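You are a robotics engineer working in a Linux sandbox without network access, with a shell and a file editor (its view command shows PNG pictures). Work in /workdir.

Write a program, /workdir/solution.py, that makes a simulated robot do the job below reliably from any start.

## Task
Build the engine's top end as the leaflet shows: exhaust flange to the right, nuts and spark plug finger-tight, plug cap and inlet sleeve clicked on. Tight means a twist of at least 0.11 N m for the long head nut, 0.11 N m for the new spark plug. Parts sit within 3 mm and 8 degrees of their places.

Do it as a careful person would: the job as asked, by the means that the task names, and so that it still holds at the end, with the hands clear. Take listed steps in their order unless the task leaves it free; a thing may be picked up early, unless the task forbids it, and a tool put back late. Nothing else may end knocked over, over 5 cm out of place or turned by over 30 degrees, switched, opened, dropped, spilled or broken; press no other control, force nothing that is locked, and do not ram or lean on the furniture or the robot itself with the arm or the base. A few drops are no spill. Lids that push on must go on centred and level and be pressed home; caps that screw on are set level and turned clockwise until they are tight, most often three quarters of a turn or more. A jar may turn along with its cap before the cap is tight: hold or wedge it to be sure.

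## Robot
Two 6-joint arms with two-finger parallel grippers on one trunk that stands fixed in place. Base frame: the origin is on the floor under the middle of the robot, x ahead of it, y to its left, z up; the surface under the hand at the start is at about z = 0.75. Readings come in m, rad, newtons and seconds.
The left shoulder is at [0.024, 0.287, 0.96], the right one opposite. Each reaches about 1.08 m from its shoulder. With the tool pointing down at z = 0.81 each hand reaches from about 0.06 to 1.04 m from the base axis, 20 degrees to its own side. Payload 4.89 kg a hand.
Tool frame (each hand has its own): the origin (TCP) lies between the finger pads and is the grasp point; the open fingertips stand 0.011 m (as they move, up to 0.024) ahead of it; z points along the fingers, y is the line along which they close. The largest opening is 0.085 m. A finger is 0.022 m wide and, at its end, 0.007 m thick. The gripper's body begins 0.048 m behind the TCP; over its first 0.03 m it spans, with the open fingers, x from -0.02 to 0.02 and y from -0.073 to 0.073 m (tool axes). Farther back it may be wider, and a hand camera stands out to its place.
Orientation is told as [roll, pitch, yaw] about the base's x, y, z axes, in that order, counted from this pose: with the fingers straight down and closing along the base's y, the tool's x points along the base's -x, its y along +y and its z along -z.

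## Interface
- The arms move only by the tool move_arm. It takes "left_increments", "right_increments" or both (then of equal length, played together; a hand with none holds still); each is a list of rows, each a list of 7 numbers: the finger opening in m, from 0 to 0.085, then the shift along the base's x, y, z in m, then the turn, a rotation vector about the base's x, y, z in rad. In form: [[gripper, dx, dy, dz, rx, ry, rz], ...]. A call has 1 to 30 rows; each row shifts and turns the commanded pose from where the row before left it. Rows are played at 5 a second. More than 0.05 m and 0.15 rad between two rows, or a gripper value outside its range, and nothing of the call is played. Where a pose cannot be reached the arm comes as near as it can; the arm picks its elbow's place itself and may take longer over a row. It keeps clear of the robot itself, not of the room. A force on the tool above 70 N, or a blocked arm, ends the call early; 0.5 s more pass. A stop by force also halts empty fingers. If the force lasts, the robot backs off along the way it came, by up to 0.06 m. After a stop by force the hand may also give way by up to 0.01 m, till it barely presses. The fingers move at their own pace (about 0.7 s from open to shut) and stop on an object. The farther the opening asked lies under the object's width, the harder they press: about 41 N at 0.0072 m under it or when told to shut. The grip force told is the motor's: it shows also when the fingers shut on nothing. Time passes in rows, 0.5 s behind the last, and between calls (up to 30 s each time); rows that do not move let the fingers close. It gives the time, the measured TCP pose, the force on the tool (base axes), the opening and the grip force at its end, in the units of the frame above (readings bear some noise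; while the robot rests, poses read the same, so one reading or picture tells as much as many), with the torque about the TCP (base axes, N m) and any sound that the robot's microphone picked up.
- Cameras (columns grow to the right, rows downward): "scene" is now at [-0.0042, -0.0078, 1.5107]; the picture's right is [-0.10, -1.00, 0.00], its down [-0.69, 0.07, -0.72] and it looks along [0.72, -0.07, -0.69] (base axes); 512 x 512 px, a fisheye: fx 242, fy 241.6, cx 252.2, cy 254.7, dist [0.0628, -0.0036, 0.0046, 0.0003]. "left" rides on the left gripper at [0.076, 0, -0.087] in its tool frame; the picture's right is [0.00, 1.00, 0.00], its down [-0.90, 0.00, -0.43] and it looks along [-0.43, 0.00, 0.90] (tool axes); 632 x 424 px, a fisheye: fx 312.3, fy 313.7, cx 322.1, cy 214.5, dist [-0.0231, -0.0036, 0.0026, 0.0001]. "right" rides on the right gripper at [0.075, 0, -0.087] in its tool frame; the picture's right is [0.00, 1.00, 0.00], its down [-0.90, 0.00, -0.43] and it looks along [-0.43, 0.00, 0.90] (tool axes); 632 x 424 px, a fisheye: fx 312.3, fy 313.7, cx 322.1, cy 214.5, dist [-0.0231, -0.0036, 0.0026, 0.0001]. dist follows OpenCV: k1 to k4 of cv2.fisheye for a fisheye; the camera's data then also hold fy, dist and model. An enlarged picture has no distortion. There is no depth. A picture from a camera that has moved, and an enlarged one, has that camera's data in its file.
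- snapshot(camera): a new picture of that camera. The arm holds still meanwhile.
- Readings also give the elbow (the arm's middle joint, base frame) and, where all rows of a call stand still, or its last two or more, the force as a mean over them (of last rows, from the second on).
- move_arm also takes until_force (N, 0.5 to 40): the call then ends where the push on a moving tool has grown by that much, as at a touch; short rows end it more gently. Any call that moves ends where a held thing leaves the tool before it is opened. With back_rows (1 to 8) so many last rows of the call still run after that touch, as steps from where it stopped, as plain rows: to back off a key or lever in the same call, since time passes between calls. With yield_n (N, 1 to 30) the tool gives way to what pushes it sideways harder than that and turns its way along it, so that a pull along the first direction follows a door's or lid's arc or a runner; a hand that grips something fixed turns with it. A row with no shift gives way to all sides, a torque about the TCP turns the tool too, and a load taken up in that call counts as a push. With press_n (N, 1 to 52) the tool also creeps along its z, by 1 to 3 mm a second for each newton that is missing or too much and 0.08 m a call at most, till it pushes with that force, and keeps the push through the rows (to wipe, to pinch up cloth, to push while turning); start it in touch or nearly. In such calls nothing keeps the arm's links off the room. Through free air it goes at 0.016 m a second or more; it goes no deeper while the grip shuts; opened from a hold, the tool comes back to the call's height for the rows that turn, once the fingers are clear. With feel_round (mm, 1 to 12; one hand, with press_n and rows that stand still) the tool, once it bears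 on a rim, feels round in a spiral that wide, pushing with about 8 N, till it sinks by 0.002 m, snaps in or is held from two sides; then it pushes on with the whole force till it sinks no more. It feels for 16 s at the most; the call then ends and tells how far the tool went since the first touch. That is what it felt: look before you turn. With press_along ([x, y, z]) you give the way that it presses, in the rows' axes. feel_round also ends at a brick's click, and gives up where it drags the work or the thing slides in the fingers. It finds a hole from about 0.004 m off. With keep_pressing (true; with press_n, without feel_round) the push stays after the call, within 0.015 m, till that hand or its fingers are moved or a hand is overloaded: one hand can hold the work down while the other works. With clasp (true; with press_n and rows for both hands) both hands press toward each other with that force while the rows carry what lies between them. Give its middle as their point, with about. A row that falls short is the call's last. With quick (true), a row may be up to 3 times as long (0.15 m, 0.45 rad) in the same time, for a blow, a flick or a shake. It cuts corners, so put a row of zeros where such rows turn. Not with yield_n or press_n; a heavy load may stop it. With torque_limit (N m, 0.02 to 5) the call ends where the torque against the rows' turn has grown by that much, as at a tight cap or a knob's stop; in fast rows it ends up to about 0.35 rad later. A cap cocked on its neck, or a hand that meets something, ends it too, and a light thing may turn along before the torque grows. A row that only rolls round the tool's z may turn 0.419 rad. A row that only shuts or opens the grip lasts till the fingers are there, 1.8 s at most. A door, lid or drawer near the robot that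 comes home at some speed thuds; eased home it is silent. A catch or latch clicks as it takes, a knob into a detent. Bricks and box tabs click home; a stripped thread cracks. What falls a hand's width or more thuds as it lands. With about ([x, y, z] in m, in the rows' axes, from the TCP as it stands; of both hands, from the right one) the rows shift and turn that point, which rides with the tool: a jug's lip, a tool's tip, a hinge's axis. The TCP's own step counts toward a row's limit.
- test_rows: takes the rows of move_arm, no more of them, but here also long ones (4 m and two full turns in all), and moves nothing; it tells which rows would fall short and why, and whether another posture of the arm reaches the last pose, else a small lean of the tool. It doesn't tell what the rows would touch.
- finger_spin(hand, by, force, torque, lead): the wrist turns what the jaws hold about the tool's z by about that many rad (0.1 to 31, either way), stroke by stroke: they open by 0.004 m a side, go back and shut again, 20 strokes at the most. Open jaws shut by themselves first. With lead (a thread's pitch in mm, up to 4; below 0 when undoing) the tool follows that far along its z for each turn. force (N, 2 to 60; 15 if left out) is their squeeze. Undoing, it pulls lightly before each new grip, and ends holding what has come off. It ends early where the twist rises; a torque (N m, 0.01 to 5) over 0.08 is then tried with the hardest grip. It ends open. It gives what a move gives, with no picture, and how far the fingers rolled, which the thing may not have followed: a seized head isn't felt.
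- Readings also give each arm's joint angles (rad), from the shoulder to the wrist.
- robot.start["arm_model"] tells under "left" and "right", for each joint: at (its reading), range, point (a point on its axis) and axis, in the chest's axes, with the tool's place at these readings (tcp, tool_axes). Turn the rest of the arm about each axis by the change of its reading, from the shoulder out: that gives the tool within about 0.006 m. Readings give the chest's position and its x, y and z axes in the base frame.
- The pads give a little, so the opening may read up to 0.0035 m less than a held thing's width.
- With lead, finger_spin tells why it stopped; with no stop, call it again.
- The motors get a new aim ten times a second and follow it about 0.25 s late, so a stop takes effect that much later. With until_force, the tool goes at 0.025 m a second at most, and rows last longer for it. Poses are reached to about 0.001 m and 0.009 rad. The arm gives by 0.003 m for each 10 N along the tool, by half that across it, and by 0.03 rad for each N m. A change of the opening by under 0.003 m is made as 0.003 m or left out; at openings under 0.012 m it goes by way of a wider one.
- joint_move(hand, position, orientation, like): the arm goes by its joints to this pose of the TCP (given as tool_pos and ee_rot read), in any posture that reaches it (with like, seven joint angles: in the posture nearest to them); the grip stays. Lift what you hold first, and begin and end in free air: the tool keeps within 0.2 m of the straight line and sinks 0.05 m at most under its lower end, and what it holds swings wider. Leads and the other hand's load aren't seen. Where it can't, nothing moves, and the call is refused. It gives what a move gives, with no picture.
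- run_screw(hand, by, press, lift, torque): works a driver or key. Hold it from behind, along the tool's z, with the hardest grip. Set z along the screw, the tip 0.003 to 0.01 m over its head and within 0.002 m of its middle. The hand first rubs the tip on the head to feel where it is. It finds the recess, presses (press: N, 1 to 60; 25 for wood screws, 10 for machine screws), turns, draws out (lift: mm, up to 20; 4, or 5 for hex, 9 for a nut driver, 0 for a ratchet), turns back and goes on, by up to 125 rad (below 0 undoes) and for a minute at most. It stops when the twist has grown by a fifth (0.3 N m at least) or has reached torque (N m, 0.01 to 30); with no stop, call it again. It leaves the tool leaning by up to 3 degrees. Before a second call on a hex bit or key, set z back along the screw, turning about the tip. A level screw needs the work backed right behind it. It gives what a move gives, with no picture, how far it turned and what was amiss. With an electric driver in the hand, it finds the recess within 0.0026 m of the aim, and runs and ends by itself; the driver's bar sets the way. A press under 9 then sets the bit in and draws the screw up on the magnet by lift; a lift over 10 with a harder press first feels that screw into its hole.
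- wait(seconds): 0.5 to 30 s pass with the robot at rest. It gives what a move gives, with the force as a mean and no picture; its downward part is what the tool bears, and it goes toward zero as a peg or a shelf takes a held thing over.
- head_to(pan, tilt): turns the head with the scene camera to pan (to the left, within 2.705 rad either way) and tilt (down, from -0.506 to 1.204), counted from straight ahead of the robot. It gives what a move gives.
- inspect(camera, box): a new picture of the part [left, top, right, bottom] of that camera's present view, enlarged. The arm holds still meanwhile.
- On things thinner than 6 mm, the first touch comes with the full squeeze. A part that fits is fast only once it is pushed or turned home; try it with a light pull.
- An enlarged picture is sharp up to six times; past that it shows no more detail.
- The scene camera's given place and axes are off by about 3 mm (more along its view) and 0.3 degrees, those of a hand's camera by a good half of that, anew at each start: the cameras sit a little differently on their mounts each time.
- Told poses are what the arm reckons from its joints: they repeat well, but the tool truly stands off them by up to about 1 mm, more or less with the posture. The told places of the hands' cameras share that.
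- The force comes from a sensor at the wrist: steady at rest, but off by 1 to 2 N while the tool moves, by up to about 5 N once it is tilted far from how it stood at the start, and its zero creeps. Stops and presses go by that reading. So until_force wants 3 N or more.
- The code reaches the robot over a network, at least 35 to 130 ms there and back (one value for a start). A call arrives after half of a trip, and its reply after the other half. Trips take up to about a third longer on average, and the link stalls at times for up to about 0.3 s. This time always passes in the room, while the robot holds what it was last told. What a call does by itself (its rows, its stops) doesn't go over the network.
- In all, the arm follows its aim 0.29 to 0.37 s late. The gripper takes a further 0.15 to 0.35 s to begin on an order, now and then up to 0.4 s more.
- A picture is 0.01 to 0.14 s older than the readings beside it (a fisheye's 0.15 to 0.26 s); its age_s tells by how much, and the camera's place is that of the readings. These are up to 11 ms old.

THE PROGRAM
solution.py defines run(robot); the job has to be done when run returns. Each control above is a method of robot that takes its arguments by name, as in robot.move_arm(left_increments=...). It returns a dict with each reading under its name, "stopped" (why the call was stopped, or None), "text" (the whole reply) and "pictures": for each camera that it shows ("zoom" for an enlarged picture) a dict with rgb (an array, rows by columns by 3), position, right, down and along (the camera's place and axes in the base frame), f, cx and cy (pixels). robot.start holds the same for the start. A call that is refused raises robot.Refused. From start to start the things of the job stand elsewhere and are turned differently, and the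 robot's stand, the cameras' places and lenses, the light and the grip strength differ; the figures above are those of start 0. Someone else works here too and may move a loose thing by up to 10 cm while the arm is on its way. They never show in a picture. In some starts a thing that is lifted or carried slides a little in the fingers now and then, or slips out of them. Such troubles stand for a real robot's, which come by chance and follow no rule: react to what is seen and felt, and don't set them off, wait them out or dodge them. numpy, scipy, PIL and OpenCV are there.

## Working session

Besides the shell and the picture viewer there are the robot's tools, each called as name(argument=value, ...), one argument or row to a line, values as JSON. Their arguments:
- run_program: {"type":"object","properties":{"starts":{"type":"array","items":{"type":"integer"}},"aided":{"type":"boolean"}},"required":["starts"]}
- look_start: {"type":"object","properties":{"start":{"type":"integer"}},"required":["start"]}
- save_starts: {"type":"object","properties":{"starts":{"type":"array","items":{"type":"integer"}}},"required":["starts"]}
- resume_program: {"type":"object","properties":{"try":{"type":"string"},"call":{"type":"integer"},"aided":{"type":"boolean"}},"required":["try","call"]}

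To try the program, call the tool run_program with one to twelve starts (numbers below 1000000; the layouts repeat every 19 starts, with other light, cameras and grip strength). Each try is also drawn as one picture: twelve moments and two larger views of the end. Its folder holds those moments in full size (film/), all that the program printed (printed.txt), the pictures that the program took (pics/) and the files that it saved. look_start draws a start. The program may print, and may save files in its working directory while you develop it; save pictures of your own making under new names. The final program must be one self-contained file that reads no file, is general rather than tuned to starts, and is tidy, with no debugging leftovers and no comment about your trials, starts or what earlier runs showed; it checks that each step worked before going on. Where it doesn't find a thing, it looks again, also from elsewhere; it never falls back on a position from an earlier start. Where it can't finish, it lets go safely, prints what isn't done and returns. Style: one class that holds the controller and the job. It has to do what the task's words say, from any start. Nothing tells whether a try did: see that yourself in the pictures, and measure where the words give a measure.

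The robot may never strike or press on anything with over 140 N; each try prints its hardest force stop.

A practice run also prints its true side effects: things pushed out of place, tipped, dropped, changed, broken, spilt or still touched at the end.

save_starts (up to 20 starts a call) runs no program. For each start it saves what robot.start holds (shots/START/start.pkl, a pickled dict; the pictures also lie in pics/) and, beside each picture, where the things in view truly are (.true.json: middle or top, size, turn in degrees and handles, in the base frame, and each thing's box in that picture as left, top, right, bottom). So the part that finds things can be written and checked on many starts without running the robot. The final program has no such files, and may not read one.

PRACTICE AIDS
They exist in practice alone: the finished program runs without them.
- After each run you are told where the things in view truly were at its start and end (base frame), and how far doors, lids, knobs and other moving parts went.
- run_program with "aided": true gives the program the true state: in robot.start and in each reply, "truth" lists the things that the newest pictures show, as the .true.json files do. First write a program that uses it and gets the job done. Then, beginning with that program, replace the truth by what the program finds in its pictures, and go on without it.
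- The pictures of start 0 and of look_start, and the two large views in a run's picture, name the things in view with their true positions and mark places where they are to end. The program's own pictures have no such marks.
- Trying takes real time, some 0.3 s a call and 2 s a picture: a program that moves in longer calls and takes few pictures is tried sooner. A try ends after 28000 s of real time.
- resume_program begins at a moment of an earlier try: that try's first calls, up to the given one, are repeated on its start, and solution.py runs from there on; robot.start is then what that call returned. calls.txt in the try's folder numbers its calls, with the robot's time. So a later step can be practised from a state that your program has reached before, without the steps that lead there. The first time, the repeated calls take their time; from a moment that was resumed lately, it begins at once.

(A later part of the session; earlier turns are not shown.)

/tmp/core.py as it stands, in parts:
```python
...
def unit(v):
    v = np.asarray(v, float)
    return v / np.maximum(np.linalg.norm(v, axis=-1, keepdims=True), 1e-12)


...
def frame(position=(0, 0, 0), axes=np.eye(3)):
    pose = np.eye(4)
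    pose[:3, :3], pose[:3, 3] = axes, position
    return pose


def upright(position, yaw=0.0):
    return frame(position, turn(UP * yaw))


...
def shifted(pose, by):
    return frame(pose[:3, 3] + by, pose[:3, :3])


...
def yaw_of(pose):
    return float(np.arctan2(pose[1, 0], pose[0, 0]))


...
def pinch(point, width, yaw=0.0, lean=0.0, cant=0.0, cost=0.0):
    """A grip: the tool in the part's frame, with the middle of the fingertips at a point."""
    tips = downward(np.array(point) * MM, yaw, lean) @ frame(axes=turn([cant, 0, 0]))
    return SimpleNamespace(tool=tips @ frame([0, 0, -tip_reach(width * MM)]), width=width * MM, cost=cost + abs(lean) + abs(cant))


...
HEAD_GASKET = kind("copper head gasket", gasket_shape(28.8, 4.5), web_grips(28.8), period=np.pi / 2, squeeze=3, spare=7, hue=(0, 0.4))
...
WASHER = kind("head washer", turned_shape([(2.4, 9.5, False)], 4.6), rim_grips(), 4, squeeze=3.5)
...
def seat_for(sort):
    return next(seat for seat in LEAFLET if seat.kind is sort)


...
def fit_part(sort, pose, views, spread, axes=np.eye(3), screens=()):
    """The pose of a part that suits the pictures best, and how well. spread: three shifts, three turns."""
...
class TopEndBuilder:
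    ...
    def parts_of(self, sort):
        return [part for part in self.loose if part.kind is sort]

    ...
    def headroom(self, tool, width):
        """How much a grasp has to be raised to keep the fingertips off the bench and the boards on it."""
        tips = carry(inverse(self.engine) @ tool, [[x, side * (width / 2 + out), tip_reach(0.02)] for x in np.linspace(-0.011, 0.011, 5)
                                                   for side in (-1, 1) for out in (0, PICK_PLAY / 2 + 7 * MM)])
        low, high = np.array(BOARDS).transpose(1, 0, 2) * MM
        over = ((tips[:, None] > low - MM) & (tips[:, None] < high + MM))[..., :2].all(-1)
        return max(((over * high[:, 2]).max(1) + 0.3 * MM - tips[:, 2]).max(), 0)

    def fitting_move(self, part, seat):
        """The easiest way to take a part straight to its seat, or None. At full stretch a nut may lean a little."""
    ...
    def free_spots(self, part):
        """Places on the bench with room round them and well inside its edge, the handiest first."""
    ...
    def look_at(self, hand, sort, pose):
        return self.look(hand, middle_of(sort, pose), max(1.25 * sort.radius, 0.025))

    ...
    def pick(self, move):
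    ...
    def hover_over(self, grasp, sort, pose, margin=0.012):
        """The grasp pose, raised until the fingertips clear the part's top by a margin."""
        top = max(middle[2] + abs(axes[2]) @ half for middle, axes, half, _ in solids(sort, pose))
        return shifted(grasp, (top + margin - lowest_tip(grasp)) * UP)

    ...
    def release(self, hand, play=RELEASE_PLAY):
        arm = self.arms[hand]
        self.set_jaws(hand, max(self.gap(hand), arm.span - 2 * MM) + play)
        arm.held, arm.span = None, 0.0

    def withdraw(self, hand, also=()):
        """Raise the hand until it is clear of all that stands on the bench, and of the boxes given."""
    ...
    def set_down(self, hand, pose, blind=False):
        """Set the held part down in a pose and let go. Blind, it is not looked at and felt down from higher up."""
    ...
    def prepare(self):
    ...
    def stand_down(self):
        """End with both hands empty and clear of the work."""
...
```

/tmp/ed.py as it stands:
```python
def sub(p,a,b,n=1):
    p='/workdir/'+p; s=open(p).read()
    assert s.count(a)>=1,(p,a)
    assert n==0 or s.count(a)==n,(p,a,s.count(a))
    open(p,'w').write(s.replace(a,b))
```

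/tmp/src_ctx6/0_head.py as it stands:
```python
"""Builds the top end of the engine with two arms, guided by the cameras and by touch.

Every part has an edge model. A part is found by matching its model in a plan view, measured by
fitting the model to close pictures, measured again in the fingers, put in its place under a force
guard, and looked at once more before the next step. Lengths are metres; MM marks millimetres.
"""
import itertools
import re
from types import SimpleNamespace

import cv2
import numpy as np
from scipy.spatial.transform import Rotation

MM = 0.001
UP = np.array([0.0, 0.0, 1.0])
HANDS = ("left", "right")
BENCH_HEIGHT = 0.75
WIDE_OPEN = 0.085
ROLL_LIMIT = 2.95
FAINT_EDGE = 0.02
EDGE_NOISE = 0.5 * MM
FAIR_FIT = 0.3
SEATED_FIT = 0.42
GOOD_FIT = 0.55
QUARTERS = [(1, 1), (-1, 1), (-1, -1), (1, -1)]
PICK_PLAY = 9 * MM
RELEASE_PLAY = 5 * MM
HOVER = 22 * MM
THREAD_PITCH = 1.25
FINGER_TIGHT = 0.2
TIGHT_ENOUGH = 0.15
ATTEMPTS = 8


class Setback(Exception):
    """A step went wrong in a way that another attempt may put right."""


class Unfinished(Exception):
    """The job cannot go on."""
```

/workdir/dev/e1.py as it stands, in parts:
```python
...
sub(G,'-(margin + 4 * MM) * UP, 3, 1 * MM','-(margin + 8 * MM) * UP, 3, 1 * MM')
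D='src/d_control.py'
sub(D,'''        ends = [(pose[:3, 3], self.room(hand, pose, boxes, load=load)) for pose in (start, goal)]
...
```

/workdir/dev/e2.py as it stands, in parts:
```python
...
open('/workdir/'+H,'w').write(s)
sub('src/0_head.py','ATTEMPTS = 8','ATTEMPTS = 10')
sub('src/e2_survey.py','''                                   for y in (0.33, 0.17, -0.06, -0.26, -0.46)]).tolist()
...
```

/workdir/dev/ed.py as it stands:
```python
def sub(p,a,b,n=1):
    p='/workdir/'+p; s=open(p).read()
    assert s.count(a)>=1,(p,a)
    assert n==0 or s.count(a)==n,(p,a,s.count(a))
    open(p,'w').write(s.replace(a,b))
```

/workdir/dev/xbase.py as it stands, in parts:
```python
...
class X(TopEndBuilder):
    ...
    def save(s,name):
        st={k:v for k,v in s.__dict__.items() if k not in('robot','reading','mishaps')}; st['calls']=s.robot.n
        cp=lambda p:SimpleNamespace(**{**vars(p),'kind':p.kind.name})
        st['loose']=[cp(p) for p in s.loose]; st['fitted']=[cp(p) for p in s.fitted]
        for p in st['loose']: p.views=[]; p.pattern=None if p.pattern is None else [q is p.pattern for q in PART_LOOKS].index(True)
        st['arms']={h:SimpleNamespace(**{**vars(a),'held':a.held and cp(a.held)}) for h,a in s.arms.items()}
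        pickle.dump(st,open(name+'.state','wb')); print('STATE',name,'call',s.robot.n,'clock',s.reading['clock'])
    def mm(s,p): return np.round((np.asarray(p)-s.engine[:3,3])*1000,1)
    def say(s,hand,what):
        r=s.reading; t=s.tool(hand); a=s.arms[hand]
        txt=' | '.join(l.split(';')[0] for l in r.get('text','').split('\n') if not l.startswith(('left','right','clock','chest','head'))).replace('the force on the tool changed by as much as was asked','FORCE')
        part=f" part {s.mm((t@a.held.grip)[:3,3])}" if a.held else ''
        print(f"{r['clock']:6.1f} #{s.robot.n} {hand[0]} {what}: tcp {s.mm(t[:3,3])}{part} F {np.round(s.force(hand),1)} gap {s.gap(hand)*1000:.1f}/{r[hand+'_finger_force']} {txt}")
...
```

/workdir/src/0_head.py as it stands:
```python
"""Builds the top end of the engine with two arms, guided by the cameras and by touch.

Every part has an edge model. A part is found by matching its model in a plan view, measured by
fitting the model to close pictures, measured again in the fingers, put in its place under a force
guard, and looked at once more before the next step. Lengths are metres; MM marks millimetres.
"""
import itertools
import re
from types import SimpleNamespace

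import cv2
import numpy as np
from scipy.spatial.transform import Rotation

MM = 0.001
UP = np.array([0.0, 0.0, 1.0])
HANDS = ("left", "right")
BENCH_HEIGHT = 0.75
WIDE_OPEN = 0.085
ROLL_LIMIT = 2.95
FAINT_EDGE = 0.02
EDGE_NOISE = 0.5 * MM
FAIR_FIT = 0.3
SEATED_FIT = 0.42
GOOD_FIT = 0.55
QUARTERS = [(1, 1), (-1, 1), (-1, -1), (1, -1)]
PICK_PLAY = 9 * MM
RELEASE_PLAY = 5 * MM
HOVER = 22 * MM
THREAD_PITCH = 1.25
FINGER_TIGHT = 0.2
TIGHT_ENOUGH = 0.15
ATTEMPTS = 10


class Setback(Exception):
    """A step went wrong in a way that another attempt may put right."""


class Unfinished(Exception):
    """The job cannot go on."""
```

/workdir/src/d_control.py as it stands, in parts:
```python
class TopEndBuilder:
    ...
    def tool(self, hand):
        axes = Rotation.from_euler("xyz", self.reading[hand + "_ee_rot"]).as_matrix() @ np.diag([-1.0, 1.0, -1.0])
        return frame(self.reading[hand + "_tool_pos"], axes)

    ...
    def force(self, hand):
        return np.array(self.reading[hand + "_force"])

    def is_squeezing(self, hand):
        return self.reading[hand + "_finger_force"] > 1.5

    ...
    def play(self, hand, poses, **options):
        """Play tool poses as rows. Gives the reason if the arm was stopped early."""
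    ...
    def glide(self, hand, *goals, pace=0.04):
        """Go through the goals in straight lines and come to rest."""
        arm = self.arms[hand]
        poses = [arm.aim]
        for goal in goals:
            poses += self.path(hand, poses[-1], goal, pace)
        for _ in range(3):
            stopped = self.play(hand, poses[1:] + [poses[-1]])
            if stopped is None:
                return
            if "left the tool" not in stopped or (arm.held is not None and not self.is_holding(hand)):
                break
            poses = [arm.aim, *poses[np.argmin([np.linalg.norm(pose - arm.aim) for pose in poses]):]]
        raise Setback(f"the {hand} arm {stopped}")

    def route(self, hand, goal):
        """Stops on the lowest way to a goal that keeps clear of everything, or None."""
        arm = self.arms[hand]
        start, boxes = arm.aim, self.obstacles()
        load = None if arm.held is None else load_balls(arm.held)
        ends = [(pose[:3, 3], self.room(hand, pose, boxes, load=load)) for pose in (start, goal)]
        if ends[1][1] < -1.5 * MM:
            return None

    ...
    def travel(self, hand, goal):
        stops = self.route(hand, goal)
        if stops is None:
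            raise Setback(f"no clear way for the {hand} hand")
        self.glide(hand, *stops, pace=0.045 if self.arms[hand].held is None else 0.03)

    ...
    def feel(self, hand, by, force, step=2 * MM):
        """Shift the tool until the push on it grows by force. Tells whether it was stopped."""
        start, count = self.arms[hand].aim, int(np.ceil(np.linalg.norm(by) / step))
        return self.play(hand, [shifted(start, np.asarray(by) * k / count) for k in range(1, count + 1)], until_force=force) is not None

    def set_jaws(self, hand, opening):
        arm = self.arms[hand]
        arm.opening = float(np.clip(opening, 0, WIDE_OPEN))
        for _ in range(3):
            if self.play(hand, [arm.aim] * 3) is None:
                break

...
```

```bash
cd /workdir; for s in 23 5; do echo "#### $s"; grep "RESULT\|SETB\|press_n\|lifted\|Trace\|Error" runs/029_start$s/printed.txt | sed 's/stops so far: [0-9]*, the hardest at [0-9]* N//' | cut -c1-170 ; done
```

```text
#### 23
SETBACK the right arm stopped in row 30 (right hand): the force on the tool passed its limit at 70 N (the readings are from after the stop); the commanded pose is now the
SETBACK the right arm stopped in row 25 (right hand): the force on the tool passed its limit at 84 N (the readings are from after the stop); the commanded pose is now the
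 113.0 #54 r press_n=30: tcp [-116.7 -199.5   22.6] F [-7.1 -0.8 28.9] gap 24.4/2.1 
 115.6 #55 r press_n=30: tcp [-116.2 -199.6   23. ] F [-7.8 -0.4 28.8] gap 18.9/20.4 
 119.2 #56 r lifted: tcp [-116.5 -199.4   26.3] F [ 0.2 -0.2 -0.3] gap 18.9/19.7 
RESULT head washer pre 30 squeeze 3.5 aside 7 lean 0 True
 129.5 #64 r press_n=15: tcp [-110.1 -199.7   22.7] F [-4.  -0.1 14.3] gap 25.2/1.7 
 131.9 #65 r press_n=15: tcp [-109.6 -200.    23. ] F [-3.6  0.  14.1] gap 18.9/19.4 
 135.5 #66 r lifted: tcp [-109.8 -199.9   32.4] F [-0.4 -0.2 -0.8] gap 18.9/20.1 
RESULT head washer pre 15 squeeze 3.5 aside 0 lean 0 True
 146.3 #74 r press_n=15: tcp [-116.7 -200.1   22.6] F [-4.4  0.  15.2] gap 25.2/0.6 
 149.2 #75 r press_n=15: tcp [-116.4 -199.9   23.1] F [-4.1 -2.6 15.1] gap 18.9/42.1 
 150.6 #76 r lifted: tcp [-116.6 -200.1   31.4] F [ 0.1  0.  -0.2] gap 6.4/0.1  | stopped in row 4 (right hand): the held thing left the tool
RESULT head washer pre 15 squeeze 12 aside 7 lean 0 False
SETBACK the right arm stopped in row 3 (right hand): the force on the tool passed its limit at 70 N (the readings are from after the stop); the commanded pose is now the 
#### 5
  63.2 #32 r press_n=15: tcp [  82.8 -139.7   23.2] F [-4.8 -0.5 15. ] gap 23.9/0.3 
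  65.7 #33 r press_n=15: tcp [  83.7 -139.6   23.6] F [-5.1 -0.7 14.9] gap 18.9/19.7 
  67.0 #34 r lifted: tcp [  82.9 -139.8   30. ] F [0.1 0.2 0.2] gap 11.2/1.4 stopped in row 4 (right hand): the held thing left the tool
RESULT head washer pre 15 squeeze 3.5 aside 7 lean 0 False
  74.9 #40 r press_n=15: tcp [  84.1 -137.1   23. ] F [-4.9 -0.2 15.2] gap 25.7/0.3 
  78.7 #41 r press_n=15: tcp [  84.5 -137.1   23.4] F [1.3 0.9 7.6] gap 22.3/0.1 
RESULT head washer pre 15 squeeze 1.5 aside 7 lean 0 False
  87.2 #47 r press_n=30: tcp [  83.3 -137.9   23. ] F [-10.   -0.8  30.2] gap 25.1/2.8 
  89.7 #48 r press_n=30: tcp [  84.5 -137.9   23.4] F [-5.7 -1.1 29.2] gap 18.9/20.3 
  93.2 #49 r lifted: tcp [  83.6 -137.5   23.5] F [ 0.4  0.2 -0.1] gap 18.9/19.2 
RESULT head washer pre 30 squeeze 3.5 aside 7 lean 0 True
 102.8 #57 r press_n=15: tcp [  90.7 -138.3   23. ] F [-4.8 -0.6 15.6] gap 25.1/1.1 
 105.5 #58 r press_n=15: tcp [  91.7 -138.    23.6] F [-4.2 -0.1 15. ] gap 18.9/17.0 
 106.9 #59 r lifted: tcp [  91.4 -138.2   32.1] F [ 0.   0.2 -0.4] gap 12.1/0.0 stopped in row 6 (right hand): the held thing left the tool
RESULT head washer pre 15 squeeze 3.5 aside 0 lean 0 False
 114.9 #65 r press_n=15: tcp [  84.5 -134.9   23. ] F [-4.  -0.2 15.5] gap 24.8/1.1 
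 117.8 #66 r press_n=15: tcp [  85.  -134.8   23.5] F [-2.3 -0.5 15. ] gap 18.9/30.5 
 119.2 #67 r lifted: tcp [  83.4 -134.5   25.9] F [0.1 0.1 0.5] gap 8.7/0.1 stopped in row 4 (right hand): the held thing left the tool
RESULT head washer pre 15 squeeze 12 aside 7 lean 0 False
SETBACK the right arm stopped in row 25 (right hand): the force on the tool passed its limit at 86 N (the readings are from after the stop); the commanded pose is now the
SETBACK the head washer is not as it was seen
SETBACK the head washer is not as it was seen
SETBACK the head washer is not as it was seen
SETBACK the head washer is not as it was seen
SETBACK the head washer is not as it was seen
SETBACK the head washer is not as it was seen
SETBACK the head washer is not as it was seen
SETBACK the head washer is not as it was seen
SETBACK the head washer is not as it was seen
SETBACK the head washer is not as it was seen
SETBACK the head washer is not as it was seen
```

```bash
cd /workdir; grep -n "press_n" runs/029_start5/calls.txt | head -3 | cut -c1-400; cd dev; cat > e6.py <<'EOF'
from ed import sub
D='src/d_control.py'
sub(D,'''            if stopped is None:
                return
            if "left the tool"''','''            if stopped is None:
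                return self.arrive(hand)
            if "left the tool"''')
sub(D,'''    def route(self, hand, goal):''','''    def arrive(self, hand):
        """After a free move: give way if the hand bears on something, else take up what it has fallen short."""
        arm, push = self.arms[hand], self.force(hand)
        if np.linalg.norm(push) > PRESSING:
            self.play(hand, [shifted(arm.aim, (0.5 * MM * push + 5 * MM * unit(push)) * k / 4) for k in (1, 2, 3, 4, 4)])
            arm.aim = self.tool(hand)
            raise Setback(f"the {hand} hand has come up against something")
        if np.linalg.norm((self.tool(hand) - arm.aim)[:3, 3]) > 1.5 * MM and np.linalg.norm(push) < 3:
            arm.aim = frame(self.tool(hand)[:3, 3], arm.aim[:3, :3])

    def route(self, hand, goal):''')
sub('src/0_head.py','ATTEMPTS = 10','PRESSING = 22.0\nATTEMPTS = 10')
EOF
python3 e6.py; cd ..; cat > dev/x_wash.py <<'EOF'
def flat_try(b,hand,sort,pose,pre,squeeze,width,grip,tag):
    arm=b.arms[hand]; arm.opening=width+6*MM
    b.travel(hand,b.hover_over(pose@grip.tool,sort,pose))
    view=b.look_at(hand,sort,pose); p2,q=fit_part(sort,pose,[view],[3*MM,3*MM,.3*MM,0,0,.04*(sort is not WASHER)])
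    if q<.5: return None,None
    pose=p2; tool=pose@grip.tool; grasp=shifted(tool,b.headroom(tool,width)*UP)
    b.glide(hand,shifted(grasp,3*MM*UP),pace=.015)
    b.feel(hand,-6*MM*UP,4,1.5*MM)
    b.set_jaws(hand,width-squeeze*MM)
    if pre:
        b.play(hand,[arm.aim]*8,press_n=pre,press_along=[0,0,-1]); 
        if not hasattr(b,'told'): b.told=print(b.reading['text'])
        b.play(hand,[arm.aim]*5,press_n=1,press_along=[0,0,-1])
    if b.is_squeezing(hand):
        b.play(hand,[shifted(arm.aim,k*4*MM*UP) for k in (1,2,3,4,4,4,4,4,4,4,4,4,4,4)]); b.say(hand,'lifted')
    ok=b.is_squeezing(hand)
    if ok: b.feel(hand,-.02*UP,3,2*MM)
    b.set_jaws(hand,width+6*MM); b.glide(hand,shifted(arm.aim,.012*UP))
    print('RESULT',sort.name,'pre',pre,'squeeze',squeeze,tag,ok)
    return ok,pose
def run(robot):
    b=X(robot); b.prepare(); b.save('n0'); hand='right'
    sort=WASHER; seat=seat_for(sort); pose=None
    V=[(30,3.5,7,0),(45,3.5,7,0),(30,2,7,0),(30,3.5,0,0),(0,1.5,0,0),(30,2,0,0),(30,3.5,9.5,.12),(30,3.5,9.5,-.12),(0,1.5,7,0)]
    for pre,squeeze,aside,lean in V*2:
        try:
            if pose is None:
                ps=[p for p in b.parts_of(sort) if p.pose[2,3]>b.engine[2,3]+.008]
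                if not ps: break
                part=ps[0]; spot=[p for p in b.free_spots(part) if p[1]<b.engine[1,3]-.1][0]; m=b.fitting_move(part,seat); b.pick(m)
                pose=upright(spot,yaw_of(m.start)); b.set_down(hand,pose); yaw=yaw_of(m.start@m.grip.tool)
                pose=upright(spot,yaw); mine=b.loose[-1]
            grip=pinch((0,0,1.2),19,0,lean); grip.tool=grip.tool@frame(np.array([aside,0,4.2])*MM)
            mine.pose=pose
            ok,pose=flat_try(b,hand,sort,pose,pre,squeeze,19*MM,grip,f'aside {aside} lean {lean}')
        except Setback as e:
            print('SETBACK',e); b.release(hand); b.withdraw(hand); pose=None
    hand='left'; sort=HEAD_GASKET; seat=seat_for(sort); part=b.parts_of(sort)[0]
    spots=[p for p in b.free_spots(part) if p[1]>b.engine[1,3]+.1]; print('spots',[b.mm(p) for p in spots])
    try:
      if spots:
        m=b.fitting_move(part,seat); b.pick(m); pose=upright(spots[0],yaw_of(m.start)); b.set_down(hand,pose)
        grip=sort.grips[0 if m.grip.tool[1,0]*sort.grips[0].tool[1,0]>0 else 15]
        for pre,squeeze in [(30,3),(45,3),(45,2),(0,1.5)]:
            ok,pose=flat_try(b,hand,sort,pose,pre,squeeze,grip.width,grip,'')
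            if pose is None: break
    except Setback as e: print('SETBACK',e)
    b.stand_down()
EOF
./build.sh dev/x_wash.py
```

```text
2043 solution.py
```

run_program(
  starts=[23,5],
)

```text
start 23: the program ran to its end; ended at 392 s after 215 calls; force stops 0; side effects: none; picture: runs/030_start23/film.png
truly, at the start (base frame, m): green foot gasket middle [0.805, 0.215, 0.763], turned -90.0 degrees; cylinder barrel middle [0.697, 0.062, 0.785], turned -75.0 degrees; copper head gasket middle [0.683, 0.214, 0.763], turned -89.0 degrees; cylinder head middle [0.84, 0.075, 0.765], turned 1.0 degrees; hollow dowel middle [0.773, -0.449, 0.758], turned -127.0 degrees; hollow dowel middle [0.841, -0.271, 0.758], turned 63.0 degrees; head washer middle [0.743, -0.268, 0.763], turned -90.0 degrees; head washer middle [0.651, -0.268, 0.763], turned -90.0 degrees; head washer middle [0.693, -0.268, 0.763], turned -92.0 degrees; head washer middle [0.789, -0.268, 0.763], turned -90.0 degrees; long head nut middle [0.66, -0.374, 0.756], turned -165.0 degrees; long head nut middle [0.722, -0.333, 0.762], turned -82.0 degrees; long head nut middle [0.842, -0.315, 0.756], turned -44.0 degrees; long head nut middle [0.79, -0.363, 0.756], turned -98.0 degrees; new spark plug middle [0.711, -0.436, 0.76], turned -88.0 degrees; red plug cap middle [0.885, -0.395, 0.76], turned -5.0 degrees
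truly, at the end (base frame, m): green foot gasket middle [0.805, 0.215, 0.763], turned -90.0 degrees; cylinder barrel middle [0.697, 0.062, 0.785], turned -75.0 degrees; copper head gasket middle [0.683, 0.214, 0.763], turned -89.0 degrees; cylinder head middle [0.84, 0.075, 0.765], turned 1.0 degrees; hollow dowel middle [0.773, -0.449, 0.758], turned -127.0 degrees; hollow dowel middle [0.841, -0.271, 0.758], turned 63.0 degrees; head washer middle [0.743, -0.268, 0.763], turned -90.0 degrees; head washer middle [0.65, -0.253, 0.757], turned -93.0 degrees; head washer middle [0.666, -0.292, 0.751], turned -98.0 degrees; head washer middle [0.789, -0.268, 0.763], turned -90.0 degrees; long head nut middle [0.66, -0.374, 0.756], turned -165.0 degrees; long head nut middle [0.722, -0.333, 0.762], turned -82.0 degrees; long head nut middle [0.842, -0.315, 0.756], turned -44.0 degrees; long head nut middle [0.79, -0.363, 0.756], turned -98.0 degrees; new spark plug middle [0.711, -0.436, 0.76], turned -88.0 degrees; red plug cap middle [0.885, -0.395, 0.76], turned -5.0 degrees
ws 17.5: tcp [-108.5 -175.2   29. ] F [-0.1 -0.2 -0.1] gap 17.9/0.1 
 335.2 #179 r jaws 25.0: tcp [-108.5 -175.2   29. ] F [-0.4  0.1 -0.4] gap 24.8/0.0 
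RESULT head washer pre 0 squeeze 1.5 aside 0 lean 0 False
    fit 028_washer_flat_try q 0.86 d [ 0.2  0.  -0. ] t [-0.  0. -0.]
 341.1 #184 r until_force=4: tcp [-108.5 -175.4   29. ] F [-0.7  0.1  0.6] gap 24.8/0.1 stopped in row 4 (right hand): FORCE
 342.9 #185 r jaws 17.0: tcp [-108.5 -175.4   29. ] F [-0.4  0.   0. ] gap 16.8/0.0 
 346.1 #186 r press_n=30: tcp [-106.7 -175.5   23.6] F [-5.  -0.2 25.8] gap 22.4/0.1 
 347.9 #187 r press_n=1: tcp [-108.3 -176.1   25.8] F [ 0.3 -1.5  0. ] gap 17.5/0.1 stopped in row 5 (right hand): the held thing left the tool
 349.5 #188 r jaws 25.0: tcp [-108.4 -176.2   25.6] F [ 0.1 -2.8  0. ] gap 25.6/0.0 
RESULT head washer pre 30 squeeze 2 aside 0 lean 0 False
    fit 029_washer_flat_try q 0.86 d [-0.5  2.6 -0. ] t [ 0.  0. -0.]
 356.0 #193 r until_force=4: tcp [-120.2 -172.5   32. ] F [-0.3 -1.7  0.9] gap 25.6/0.0 stopped in row 3 (right hand): FORCE
 357.8 #194 r jaws 15.5: tcp [-120.1 -171.5   32.2] F [-0.1  0.1  0.9] gap 15.6/0.6 
 360.2 #195 r press_n=30: tcp [-119.8 -171.8   32. ] F [-6.3 -2.1 29.1] gap 15.6/0.1 
 362.0 #196 r press_n=1: tcp [-120.1 -171.8   32.1] F [-0.6 -0.2  2.2] gap 15.6/0.4 
 363.8 #197 r jaws 25.0: tcp [-120.3 -172.1   31.7] F [-0.8 -2.2 -1.4] gap 25.6/0.0 
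RESULT head washer pre 30 squeeze 3.5 aside 9.5 lean 0.12 False
    fit 030_washer_flat_try q 0.79 d [-0.3  0.3 -0. ] t [-0.  0. -0.]
 369.7 #202 r until_force=4: tcp [-116.3 -173.5   31.1] F [-0.1 -1.6  0.2] gap 25.2/0.0 stopped in row 3 (right hand): FORCE
 371.5 #203 r jaws 15.5: tcp [-116.  -172.5   31. ] F [-0.4  0.2 -0.3] gap 15.2/0.0 
 373.9 #204 r press_n=30: tcp [-116.9 -172.5   29.3] F [-10.6  -2.4  31.2] gap 15.2/0.0 
 375.7 #205 r press_n=1: tcp [-116.8 -172.3   29.6] F [-0.9 -0.2  2.8] gap 15.2/0.0 
 377.4 #206 r jaws 25.0: tcp [-116.8 -172.7   29.4] F [-0.3 -1.7 -0.5] gap 25.2/0.0 
RESULT head washer pre 30 squeeze 3.5 aside 9.5 lean -0.12 False
    fit 031_washer_flat_try q 0.81 d [-0.1 -0.2 -0. ] t [-0.  0.  0.]
 383.3 #211 r until_force=4: tcp [-115.8 -173.5   29.1] F [-0.3 -1.6  0.2] gap 25.2/0.1 stopped in row 4 (right hand): FORCE
 385.1 #212 r jaws 17.5: tcp [-115.7 -172.6   29.1] F [-0.9  0.1  0.4] gap 17.2/0.2 
 386.9 #213 r jaws 25.0: tcp [-115.7 -172.9   29. ] F [-0.4 -1.6 -0.9] gap 25.2/0.0 
RESULT head washer pre 0 squeeze 1.5 aside 7 lean 0 False
spots []

start 5: the program ran to its end; ended at 436 s after 241 calls; force stops 0; side effects: none; picture: runs/030_start5/film.png
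truly, at the start (base frame, m): green foot gasket middle [0.805, 0.215, 0.763], turned -90.0 degrees; cylinder barrel middle [0.69, 0.047, 0.785], turned -94.0 degrees; copper head gasket middle [0.682, 0.215, 0.763], turned -90.0 degrees; cylinder head middle [0.839, 0.05, 0.765], turned -19.0 degrees; hollow dowel middle [0.857, -0.312, 0.758], turned -47.0 degrees; hollow dowel middle [0.655, -0.514, 0.758], turned 158.0 degrees; head washer middle [0.743, -0.268, 0.763], turned -90.0 degrees; head washer middle [0.651, -0.268, 0.763], turned -90.0 degrees; head washer middle [0.697, -0.268, 0.763], turned -90.0 degrees; head washer middle [0.789, -0.268, 0.763], turned -90.0 degrees; long head nut middle [0.635, -0.188, 0.756], turned -81.0 degrees; long head nut middle [0.838, -0.402, 0.756], turned 163.0 degrees; long head nut middle [0.888, -0.209, 0.756], turned -26.0 degrees; long head nut middle [0.753, -0.362, 0.756], turned -139.0 degrees; new spark plug middle [0.629, -0.438, 0.76], turned 136.0 degrees; red plug cap middle [0.693, -0.332, 0.76], turned -167.0 degrees
truly, at the end (base frame, m): green foot gasket middle [0.805, 0.215, 0.763], turned -90.0 degrees; cylinder barrel middle [0.69, 0.047, 0.785], turned -94.0 degrees; copper head gasket middle [0.682, 0.215, 0.763], turned -90.0 degrees; cylinder head middle [0.839, 0.05, 0.765], turned -19.0 degrees; hollow dowel middle [0.857, -0.312, 0.758], turned -47.0 degrees; hollow dowel middle [0.655, -0.514, 0.758], turned 158.0 degrees; head washer middle [0.869, -0.25, 0.751], turned -80.0 degrees; head washer middle [0.651, -0.268, 0.763], turned -90.0 degrees; head washer middle [0.811, -0.329, 0.751], turned -83.0 degrees; head washer middle [0.789, -0.268, 0.763], turned -90.0 degrees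; long head nut middle [0.635, -0.188, 0.756], turned -81.0 degrees; long head nut middle [0.838, -0.402, 0.756], turned 163.0 degrees; long head nut middle [0.753, -0.362, 0.756], turned -139.0 degrees; new spark plug middle [0.629, -0.438, 0.76], turned 136.0 degrees; red plug cap middle [0.693, -0.332, 0.76], turned -167.0 degrees; inlet sleeve middle [0.787, -0.518, 0.766], turned 80.0 degrees
-130.9   23.3] F [-9.6 -1.1 29.4] gap 18.9/19.7 
 374.2 #207 r press_n=1: tcp [  95.1 -130.9   23.4] F [0.2 0.3 0.3] gap 18.9/20.2 
 377.7 #208 r lifted: tcp [  95.1 -130.9   39.3] F [-0.2  0.5  0. ] gap 18.9/20.2 
 380.4 #209 r until_force=3: tcp [  94.9 -131.    23.5] F [0.1 0.4 0.8] gap 18.9/19.9 stopped in row 10 (right hand): FORCE
 382.1 #210 r jaws 25.0: tcp [  94.8 -131.    23.5] F [0.5 0.4 0.6] gap 24.8/0.1 
RESULT head washer pre 30 squeeze 2 aside 0 lean 0 True
    fit 032_washer_flat_try q 0.84 d [ 0.1  0.1 -0. ] t [ 0.  0. -0.]
 388.0 #215 r until_force=4: tcp [  83.3 -130.5   24.3] F [-0.1  0.1  0.7] gap 24.8/0.2 stopped in row 4 (right hand): FORCE
 389.7 #216 r jaws 15.5: tcp [  83.3 -130.5   24.7] F [0.2 0.1 1.4] gap 16.1/0.3 
 392.0 #217 r press_n=30: tcp [  83.2 -130.3   24.5] F [-7.6 -0.6 30.1] gap 16.4/1.6 
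 393.7 #218 r press_n=1: tcp [  83.2 -130.5   24.7] F [0.3 0.3 0.5] gap 16.4/0.5 
 395.4 #219 r jaws 25.0: tcp [  83.2 -130.5   24.7] F [0.4 0.  0.2] gap 25.1/0.1 
RESULT head washer pre 30 squeeze 3.5 aside 9.5 lean 0.12 False
    fit 033_washer_flat_try q 0.81 d [-0.4  0.2 -0.1] t [ 0.  0. -0.]
 401.4 #224 r until_force=4: tcp [  87.4 -130.8   24.3] F [-0.1  0.9  0.3] gap 25.1/0.1 stopped in row 4 (right hand): FORCE
 403.3 #225 r jaws 15.5: tcp [  87.4 -130.8   24.7] F [ 0.2  0.9 -0.2] gap 18.9/19.9 
 405.6 #226 r press_n=30: tcp [  87.9 -130.7   24.4] F [-8.7 -1.2 29.8] gap 18.9/19.7 
 407.3 #227 r press_n=1: tcp [  87.4 -130.7   24.6] F [1.2 0.4 2.2] gap 18.9/20.3 
 410.8 #228 r lifted: tcp [  87.5 -130.6   39.6] F [ 0.3  0.6 -0.6] gap 18.9/19.9 
 413.4 #229 r until_force=3: tcp [  87.5 -130.5   24.9] F [0.  0.8 0.5] gap 18.9/19.4 stopped in row 10 (right hand): FORCE
 414.9 #230 r jaws 25.0: tcp [  87.5 -130.5   24.9] F [0.2 1.  0. ] gap 24.8/0.0 
RESULT head washer pre 30 squeeze 3.5 aside 9.5 lean -0.12 True
    fit 034_washer_flat_try q 0.87 d [ 0.7  0.9 -0. ] t [-0. -0. -0.]
 420.8 #235 r until_force=4: tcp [  87.8 -129.8   23.3] F [0.1 0.6 0.6] gap 24.8/0.0 stopped in row 4 (right hand): FORCE
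 422.6 #236 r jaws 17.5: tcp [  87.8 -129.8   23.6] F [0.2 0.7 1. ] gap 18.9/3.4 
 426.1 #237 r lifted: tcp [  88.1 -130.1   39.2] F [ 0.1  0.3 -0.3] gap 18.9/3.2 
 428.7 #238 r until_force=3: tcp [  88.2 -129.9   23.5] F [0.4 0.4 0.6] gap 18.9/19.4 stopped in row 10 (right hand): FORCE
 430.2 #239 r jaws 25.0: tcp [  88.2 -129.9   23.5] F [0.2 0.4 0.1] gap 24.8/0.0 
RESULT head washer pre 0 squeeze 1.5 aside 7 lean 0 True
spots []
```

```bash
cd /workdir; for s in 23 5; do echo "#### $s"; grep "RESULT\|SETB\|lifted\|Trace\|Error\|spots" runs/030_start$s/printed.txt | sed 's/stops so far: [0-9]*, the hardest at [0-9]* N//' | cut -c1-150 ; done; grep -A12 "press_n=30" runs/030_start5/printed.txt | head -30 | cut -c1-300
```

```text
#### 23
RESULT head washer pre 30 squeeze 3.5 aside 7 lean 0 False
RESULT head washer pre 45 squeeze 3.5 aside 7 lean 0 False
RESULT head washer pre 30 squeeze 2 aside 7 lean 0 False
RESULT head washer pre 30 squeeze 3.5 aside 0 lean 0 False
RESULT head washer pre 0 squeeze 1.5 aside 0 lean 0 False
RESULT head washer pre 30 squeeze 2 aside 0 lean 0 False
RESULT head washer pre 30 squeeze 3.5 aside 9.5 lean 0.12 False
 256.9 #127 r lifted: tcp [-113.3 -192.9   39.7] F [-0.4 -0.3 -0.9] gap 13.7/0.1 stopped in row 6 (right hand): the held thing left the tool
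RESULT head washer pre 30 squeeze 3.5 aside 9.5 lean -0.12 False
RESULT head washer pre 0 squeeze 1.5 aside 7 lean 0 False
RESULT head washer pre 30 squeeze 3.5 aside 7 lean 0 False
RESULT head washer pre 45 squeeze 3.5 aside 7 lean 0 False
RESULT head washer pre 30 squeeze 2 aside 7 lean 0 False
RESULT head washer pre 30 squeeze 3.5 aside 0 lean 0 False
RESULT head washer pre 0 squeeze 1.5 aside 0 lean 0 False
RESULT head washer pre 30 squeeze 2 aside 0 lean 0 False
RESULT head washer pre 30 squeeze 3.5 aside 9.5 lean 0.12 False
RESULT head washer pre 30 squeeze 3.5 aside 9.5 lean -0.12 False
RESULT head washer pre 0 squeeze 1.5 aside 7 lean 0 False
spots []
#### 5
RESULT head washer pre 30 squeeze 3.5 aside 7 lean 0 False
RESULT head washer pre 45 squeeze 3.5 aside 7 lean 0 False
RESULT head washer pre 30 squeeze 2 aside 7 lean 0 False
RESULT head washer pre 30 squeeze 3.5 aside 0 lean 0 False
 213.2 #102 r lifted: tcp [  35.1 -226.5   38.7] F [ 0.   0.6 -0.1] gap 17.0/0.0 stopped in row 4 (right hand): the held thing left the tool
RESULT head washer pre 0 squeeze 1.5 aside 0 lean 0 False
RESULT head washer pre 30 squeeze 2 aside 0 lean 0 False
RESULT head washer pre 30 squeeze 3.5 aside 9.5 lean 0.12 False
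 259.2 #131 r lifted: tcp [  28.3 -226.4   40.4] F [ 0.   0.7 -0.4] gap 18.9/20.7 
RESULT head washer pre 30 squeeze 3.5 aside 9.5 lean -0.12 True
RESULT head washer pre 0 squeeze 1.5 aside 7 lean 0 False
RESULT head washer pre 45 squeeze 3.5 aside 7 lean 0 False
RESULT head washer pre 30 squeeze 2 aside 7 lean 0 False
RESULT head washer pre 30 squeeze 3.5 aside 0 lean 0 False
 358.3 #197 r lifted: tcp [  94.5 -129.6   39. ] F [ 0.   0.5 -0.1] gap 21.7/1.9 stopped in row 7 (right hand): the held thing left the tool
RESULT head washer pre 0 squeeze 1.5 aside 0 lean 0 True
 377.7 #208 r lifted: tcp [  95.1 -130.9   39.3] F [-0.2  0.5  0. ] gap 18.9/20.2 
RESULT head washer pre 30 squeeze 2 aside 0 lean 0 True
RESULT head washer pre 30 squeeze 3.5 aside 9.5 lean 0.12 False
 410.8 #228 r lifted: tcp [  87.5 -130.6   39.6] F [ 0.3  0.6 -0.6] gap 18.9/19.9 
RESULT head washer pre 30 squeeze 3.5 aside 9.5 lean -0.12 True
 426.1 #237 r lifted: tcp [  88.1 -130.1   39.2] F [ 0.1  0.3 -0.3] gap 18.9/3.2 
RESULT head washer pre 0 squeeze 1.5 aside 7 lean 0 True
spots []
 153.3 #62 r press_n=30: tcp [  24.8 -219.    25.5] F [-9.1  2.1 31.3] gap 12.4/1.3 
clock: 153.3
left_tool_pos: [0.4193, 0.337, 1.0796]
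left_ee_rot: [0.0, -0.002, -0.004]
left_force: [0.6, 0.2, -0.2]
left_mean force: [0.54, -0.02, -0.26]
left_moment: [0.01, 0.08, -0.02]
left_finger_gap: 0.0853
left_finger_force: 0.1
left_joint angles: [-0.145, -0.351, 0.0, 2.018, 1.669, 1.571, -0.148]
left_elbow: [-0.0829, 0.3919, 1.3591]
right_tool_pos: [0.7985, -0.3388, 0.7759]
right_ee_rot: [0.009, -0.009, 0.005]
--
 183.4 #82 r press_n=30: tcp [  27.8 -216.2   23.8] F [-6.3 -7.1 29. ] gap 19.5/5.7 
 185.1 #83 r press_n=1: tcp [  26.1 -213.5   26. ] F [-0.3  0.4  2.8] gap 17.0/0.0 
 186.8 #84 r jaws 25.0: tcp [  26.  -213.4   25.6] F [-0.5  0.2  2. ] gap 25.1/0.1 
RESULT head washer pre 30 squeeze 2 aside 7 lean 0 False
    fit 017_washer_flat_try q 0.79 d [ 1.2 -8.1  0. ] t [-0.  0. -0.]
 192.4 #89 r until_force=4: tcp [  33.6 -221.    23.4] F [0.1 0.4 0.5] gap 25.1/0.0 stopped in row 4 (right hand): FORCE
 194.3 #90 r : tcp [  33.4 -221.7   26. ] F [0.1 0.3 1.4] gap 15.5/0.1 stopped in row 3 (right hand): the held thing left the tool
 195.6 #91 r jaws 15.5: tcp [  33.4 -221.7   26. ] F [-0.2  0.5  0.6] gap 15.5/0.0 
 198.7 #92 r press_n=30: tcp [  34.4 -224.    24.6] F [-7.3 -5.4 29.1] gap 18.3/6.3 
 199.9 #93 r press_n=1: tcp [  34.5 -222.    25.9] F [0.1 0.6 0.2] gap 15.2/0.0 stopped in row 4 (right hand): the held thing left the tool
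 201.6 #94 r jaws 25.0: tcp [  34.5 -222.1   25.9] F [ 0.   0.5 -0.2] gap 25.1/0.1 
RESULT head washer pre 30 squeeze 3.5 aside 0 lean 0 False
    fit 018_washer_flat_try q 0.83 d [ 1.3 -4.9 -0. ] t [0. 0. 0.]
 207.5 #99 r until_force=4: tcp [  35.4 -226.5   23.4] F [-0.1  0.2  0.9] gap 25.1/0.1 stopped in row 4 (right hand): FORCE
 209.7 #100 r : tcp [  35.2 -227.    23.6] F [0.3 0.  1.8] gap 21.1/1.9 stopped in row 3 (right hand): the held thing left the tool
 211.9 #101 r jaws 17.5: tcp [  35.2 -226.6   23.7] F [0.1 0.6 0.8] gap 18.9/19.3 
```

```bash
cd /workdir && ls && wc -l src/*.py && cat build.sh && cat dev/full.py && cat dev/rep.sh
```

```text
__pycache__
build.sh
dev
pics
runs
shots
solution.py
src
start0
truth.py
    44 src/0_head.py
   238 src/a_geo.py
    85 src/b_space.py
   340 src/c1_kinds.py
   190 src/c2_find.py
   294 src/d_control.py
    75 src/e1_station.py
    74 src/e2_survey.py
   110 src/f_plan.py
   181 src/g_handle.py
   279 src/h_fit.py
  1910 total
#!/bin/bash
# build.sh            -> final solution.py
# build.sh dev/x.py   -> solution.py = sources + dev harness + xbase + x.py
cd /workdir
cat src/*.py > /tmp/core.py
if [ -n "$1" ]; then cat /tmp/core.py dev/harness.py dev/xbase.py "$1" > solution.py; else cp /tmp/core.py solution.py; fi
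python3 -m py_compile solution.py && wc -l solution.py
def run(robot):
    X(robot).build()
#!/bin/bash
# rep.sh RUNPREFIX : short report of dev runs
for d in /workdir/runs/$1*; do echo "#### $d"; grep -n "Trying\|While\|Stopped\|Not done\|is built\|Traceback\|Error\|TRAVEL\|SEAT.*None" $d/printed.txt | cut -c1-220; grep -c "  pick" $d/printed.txt; done
```

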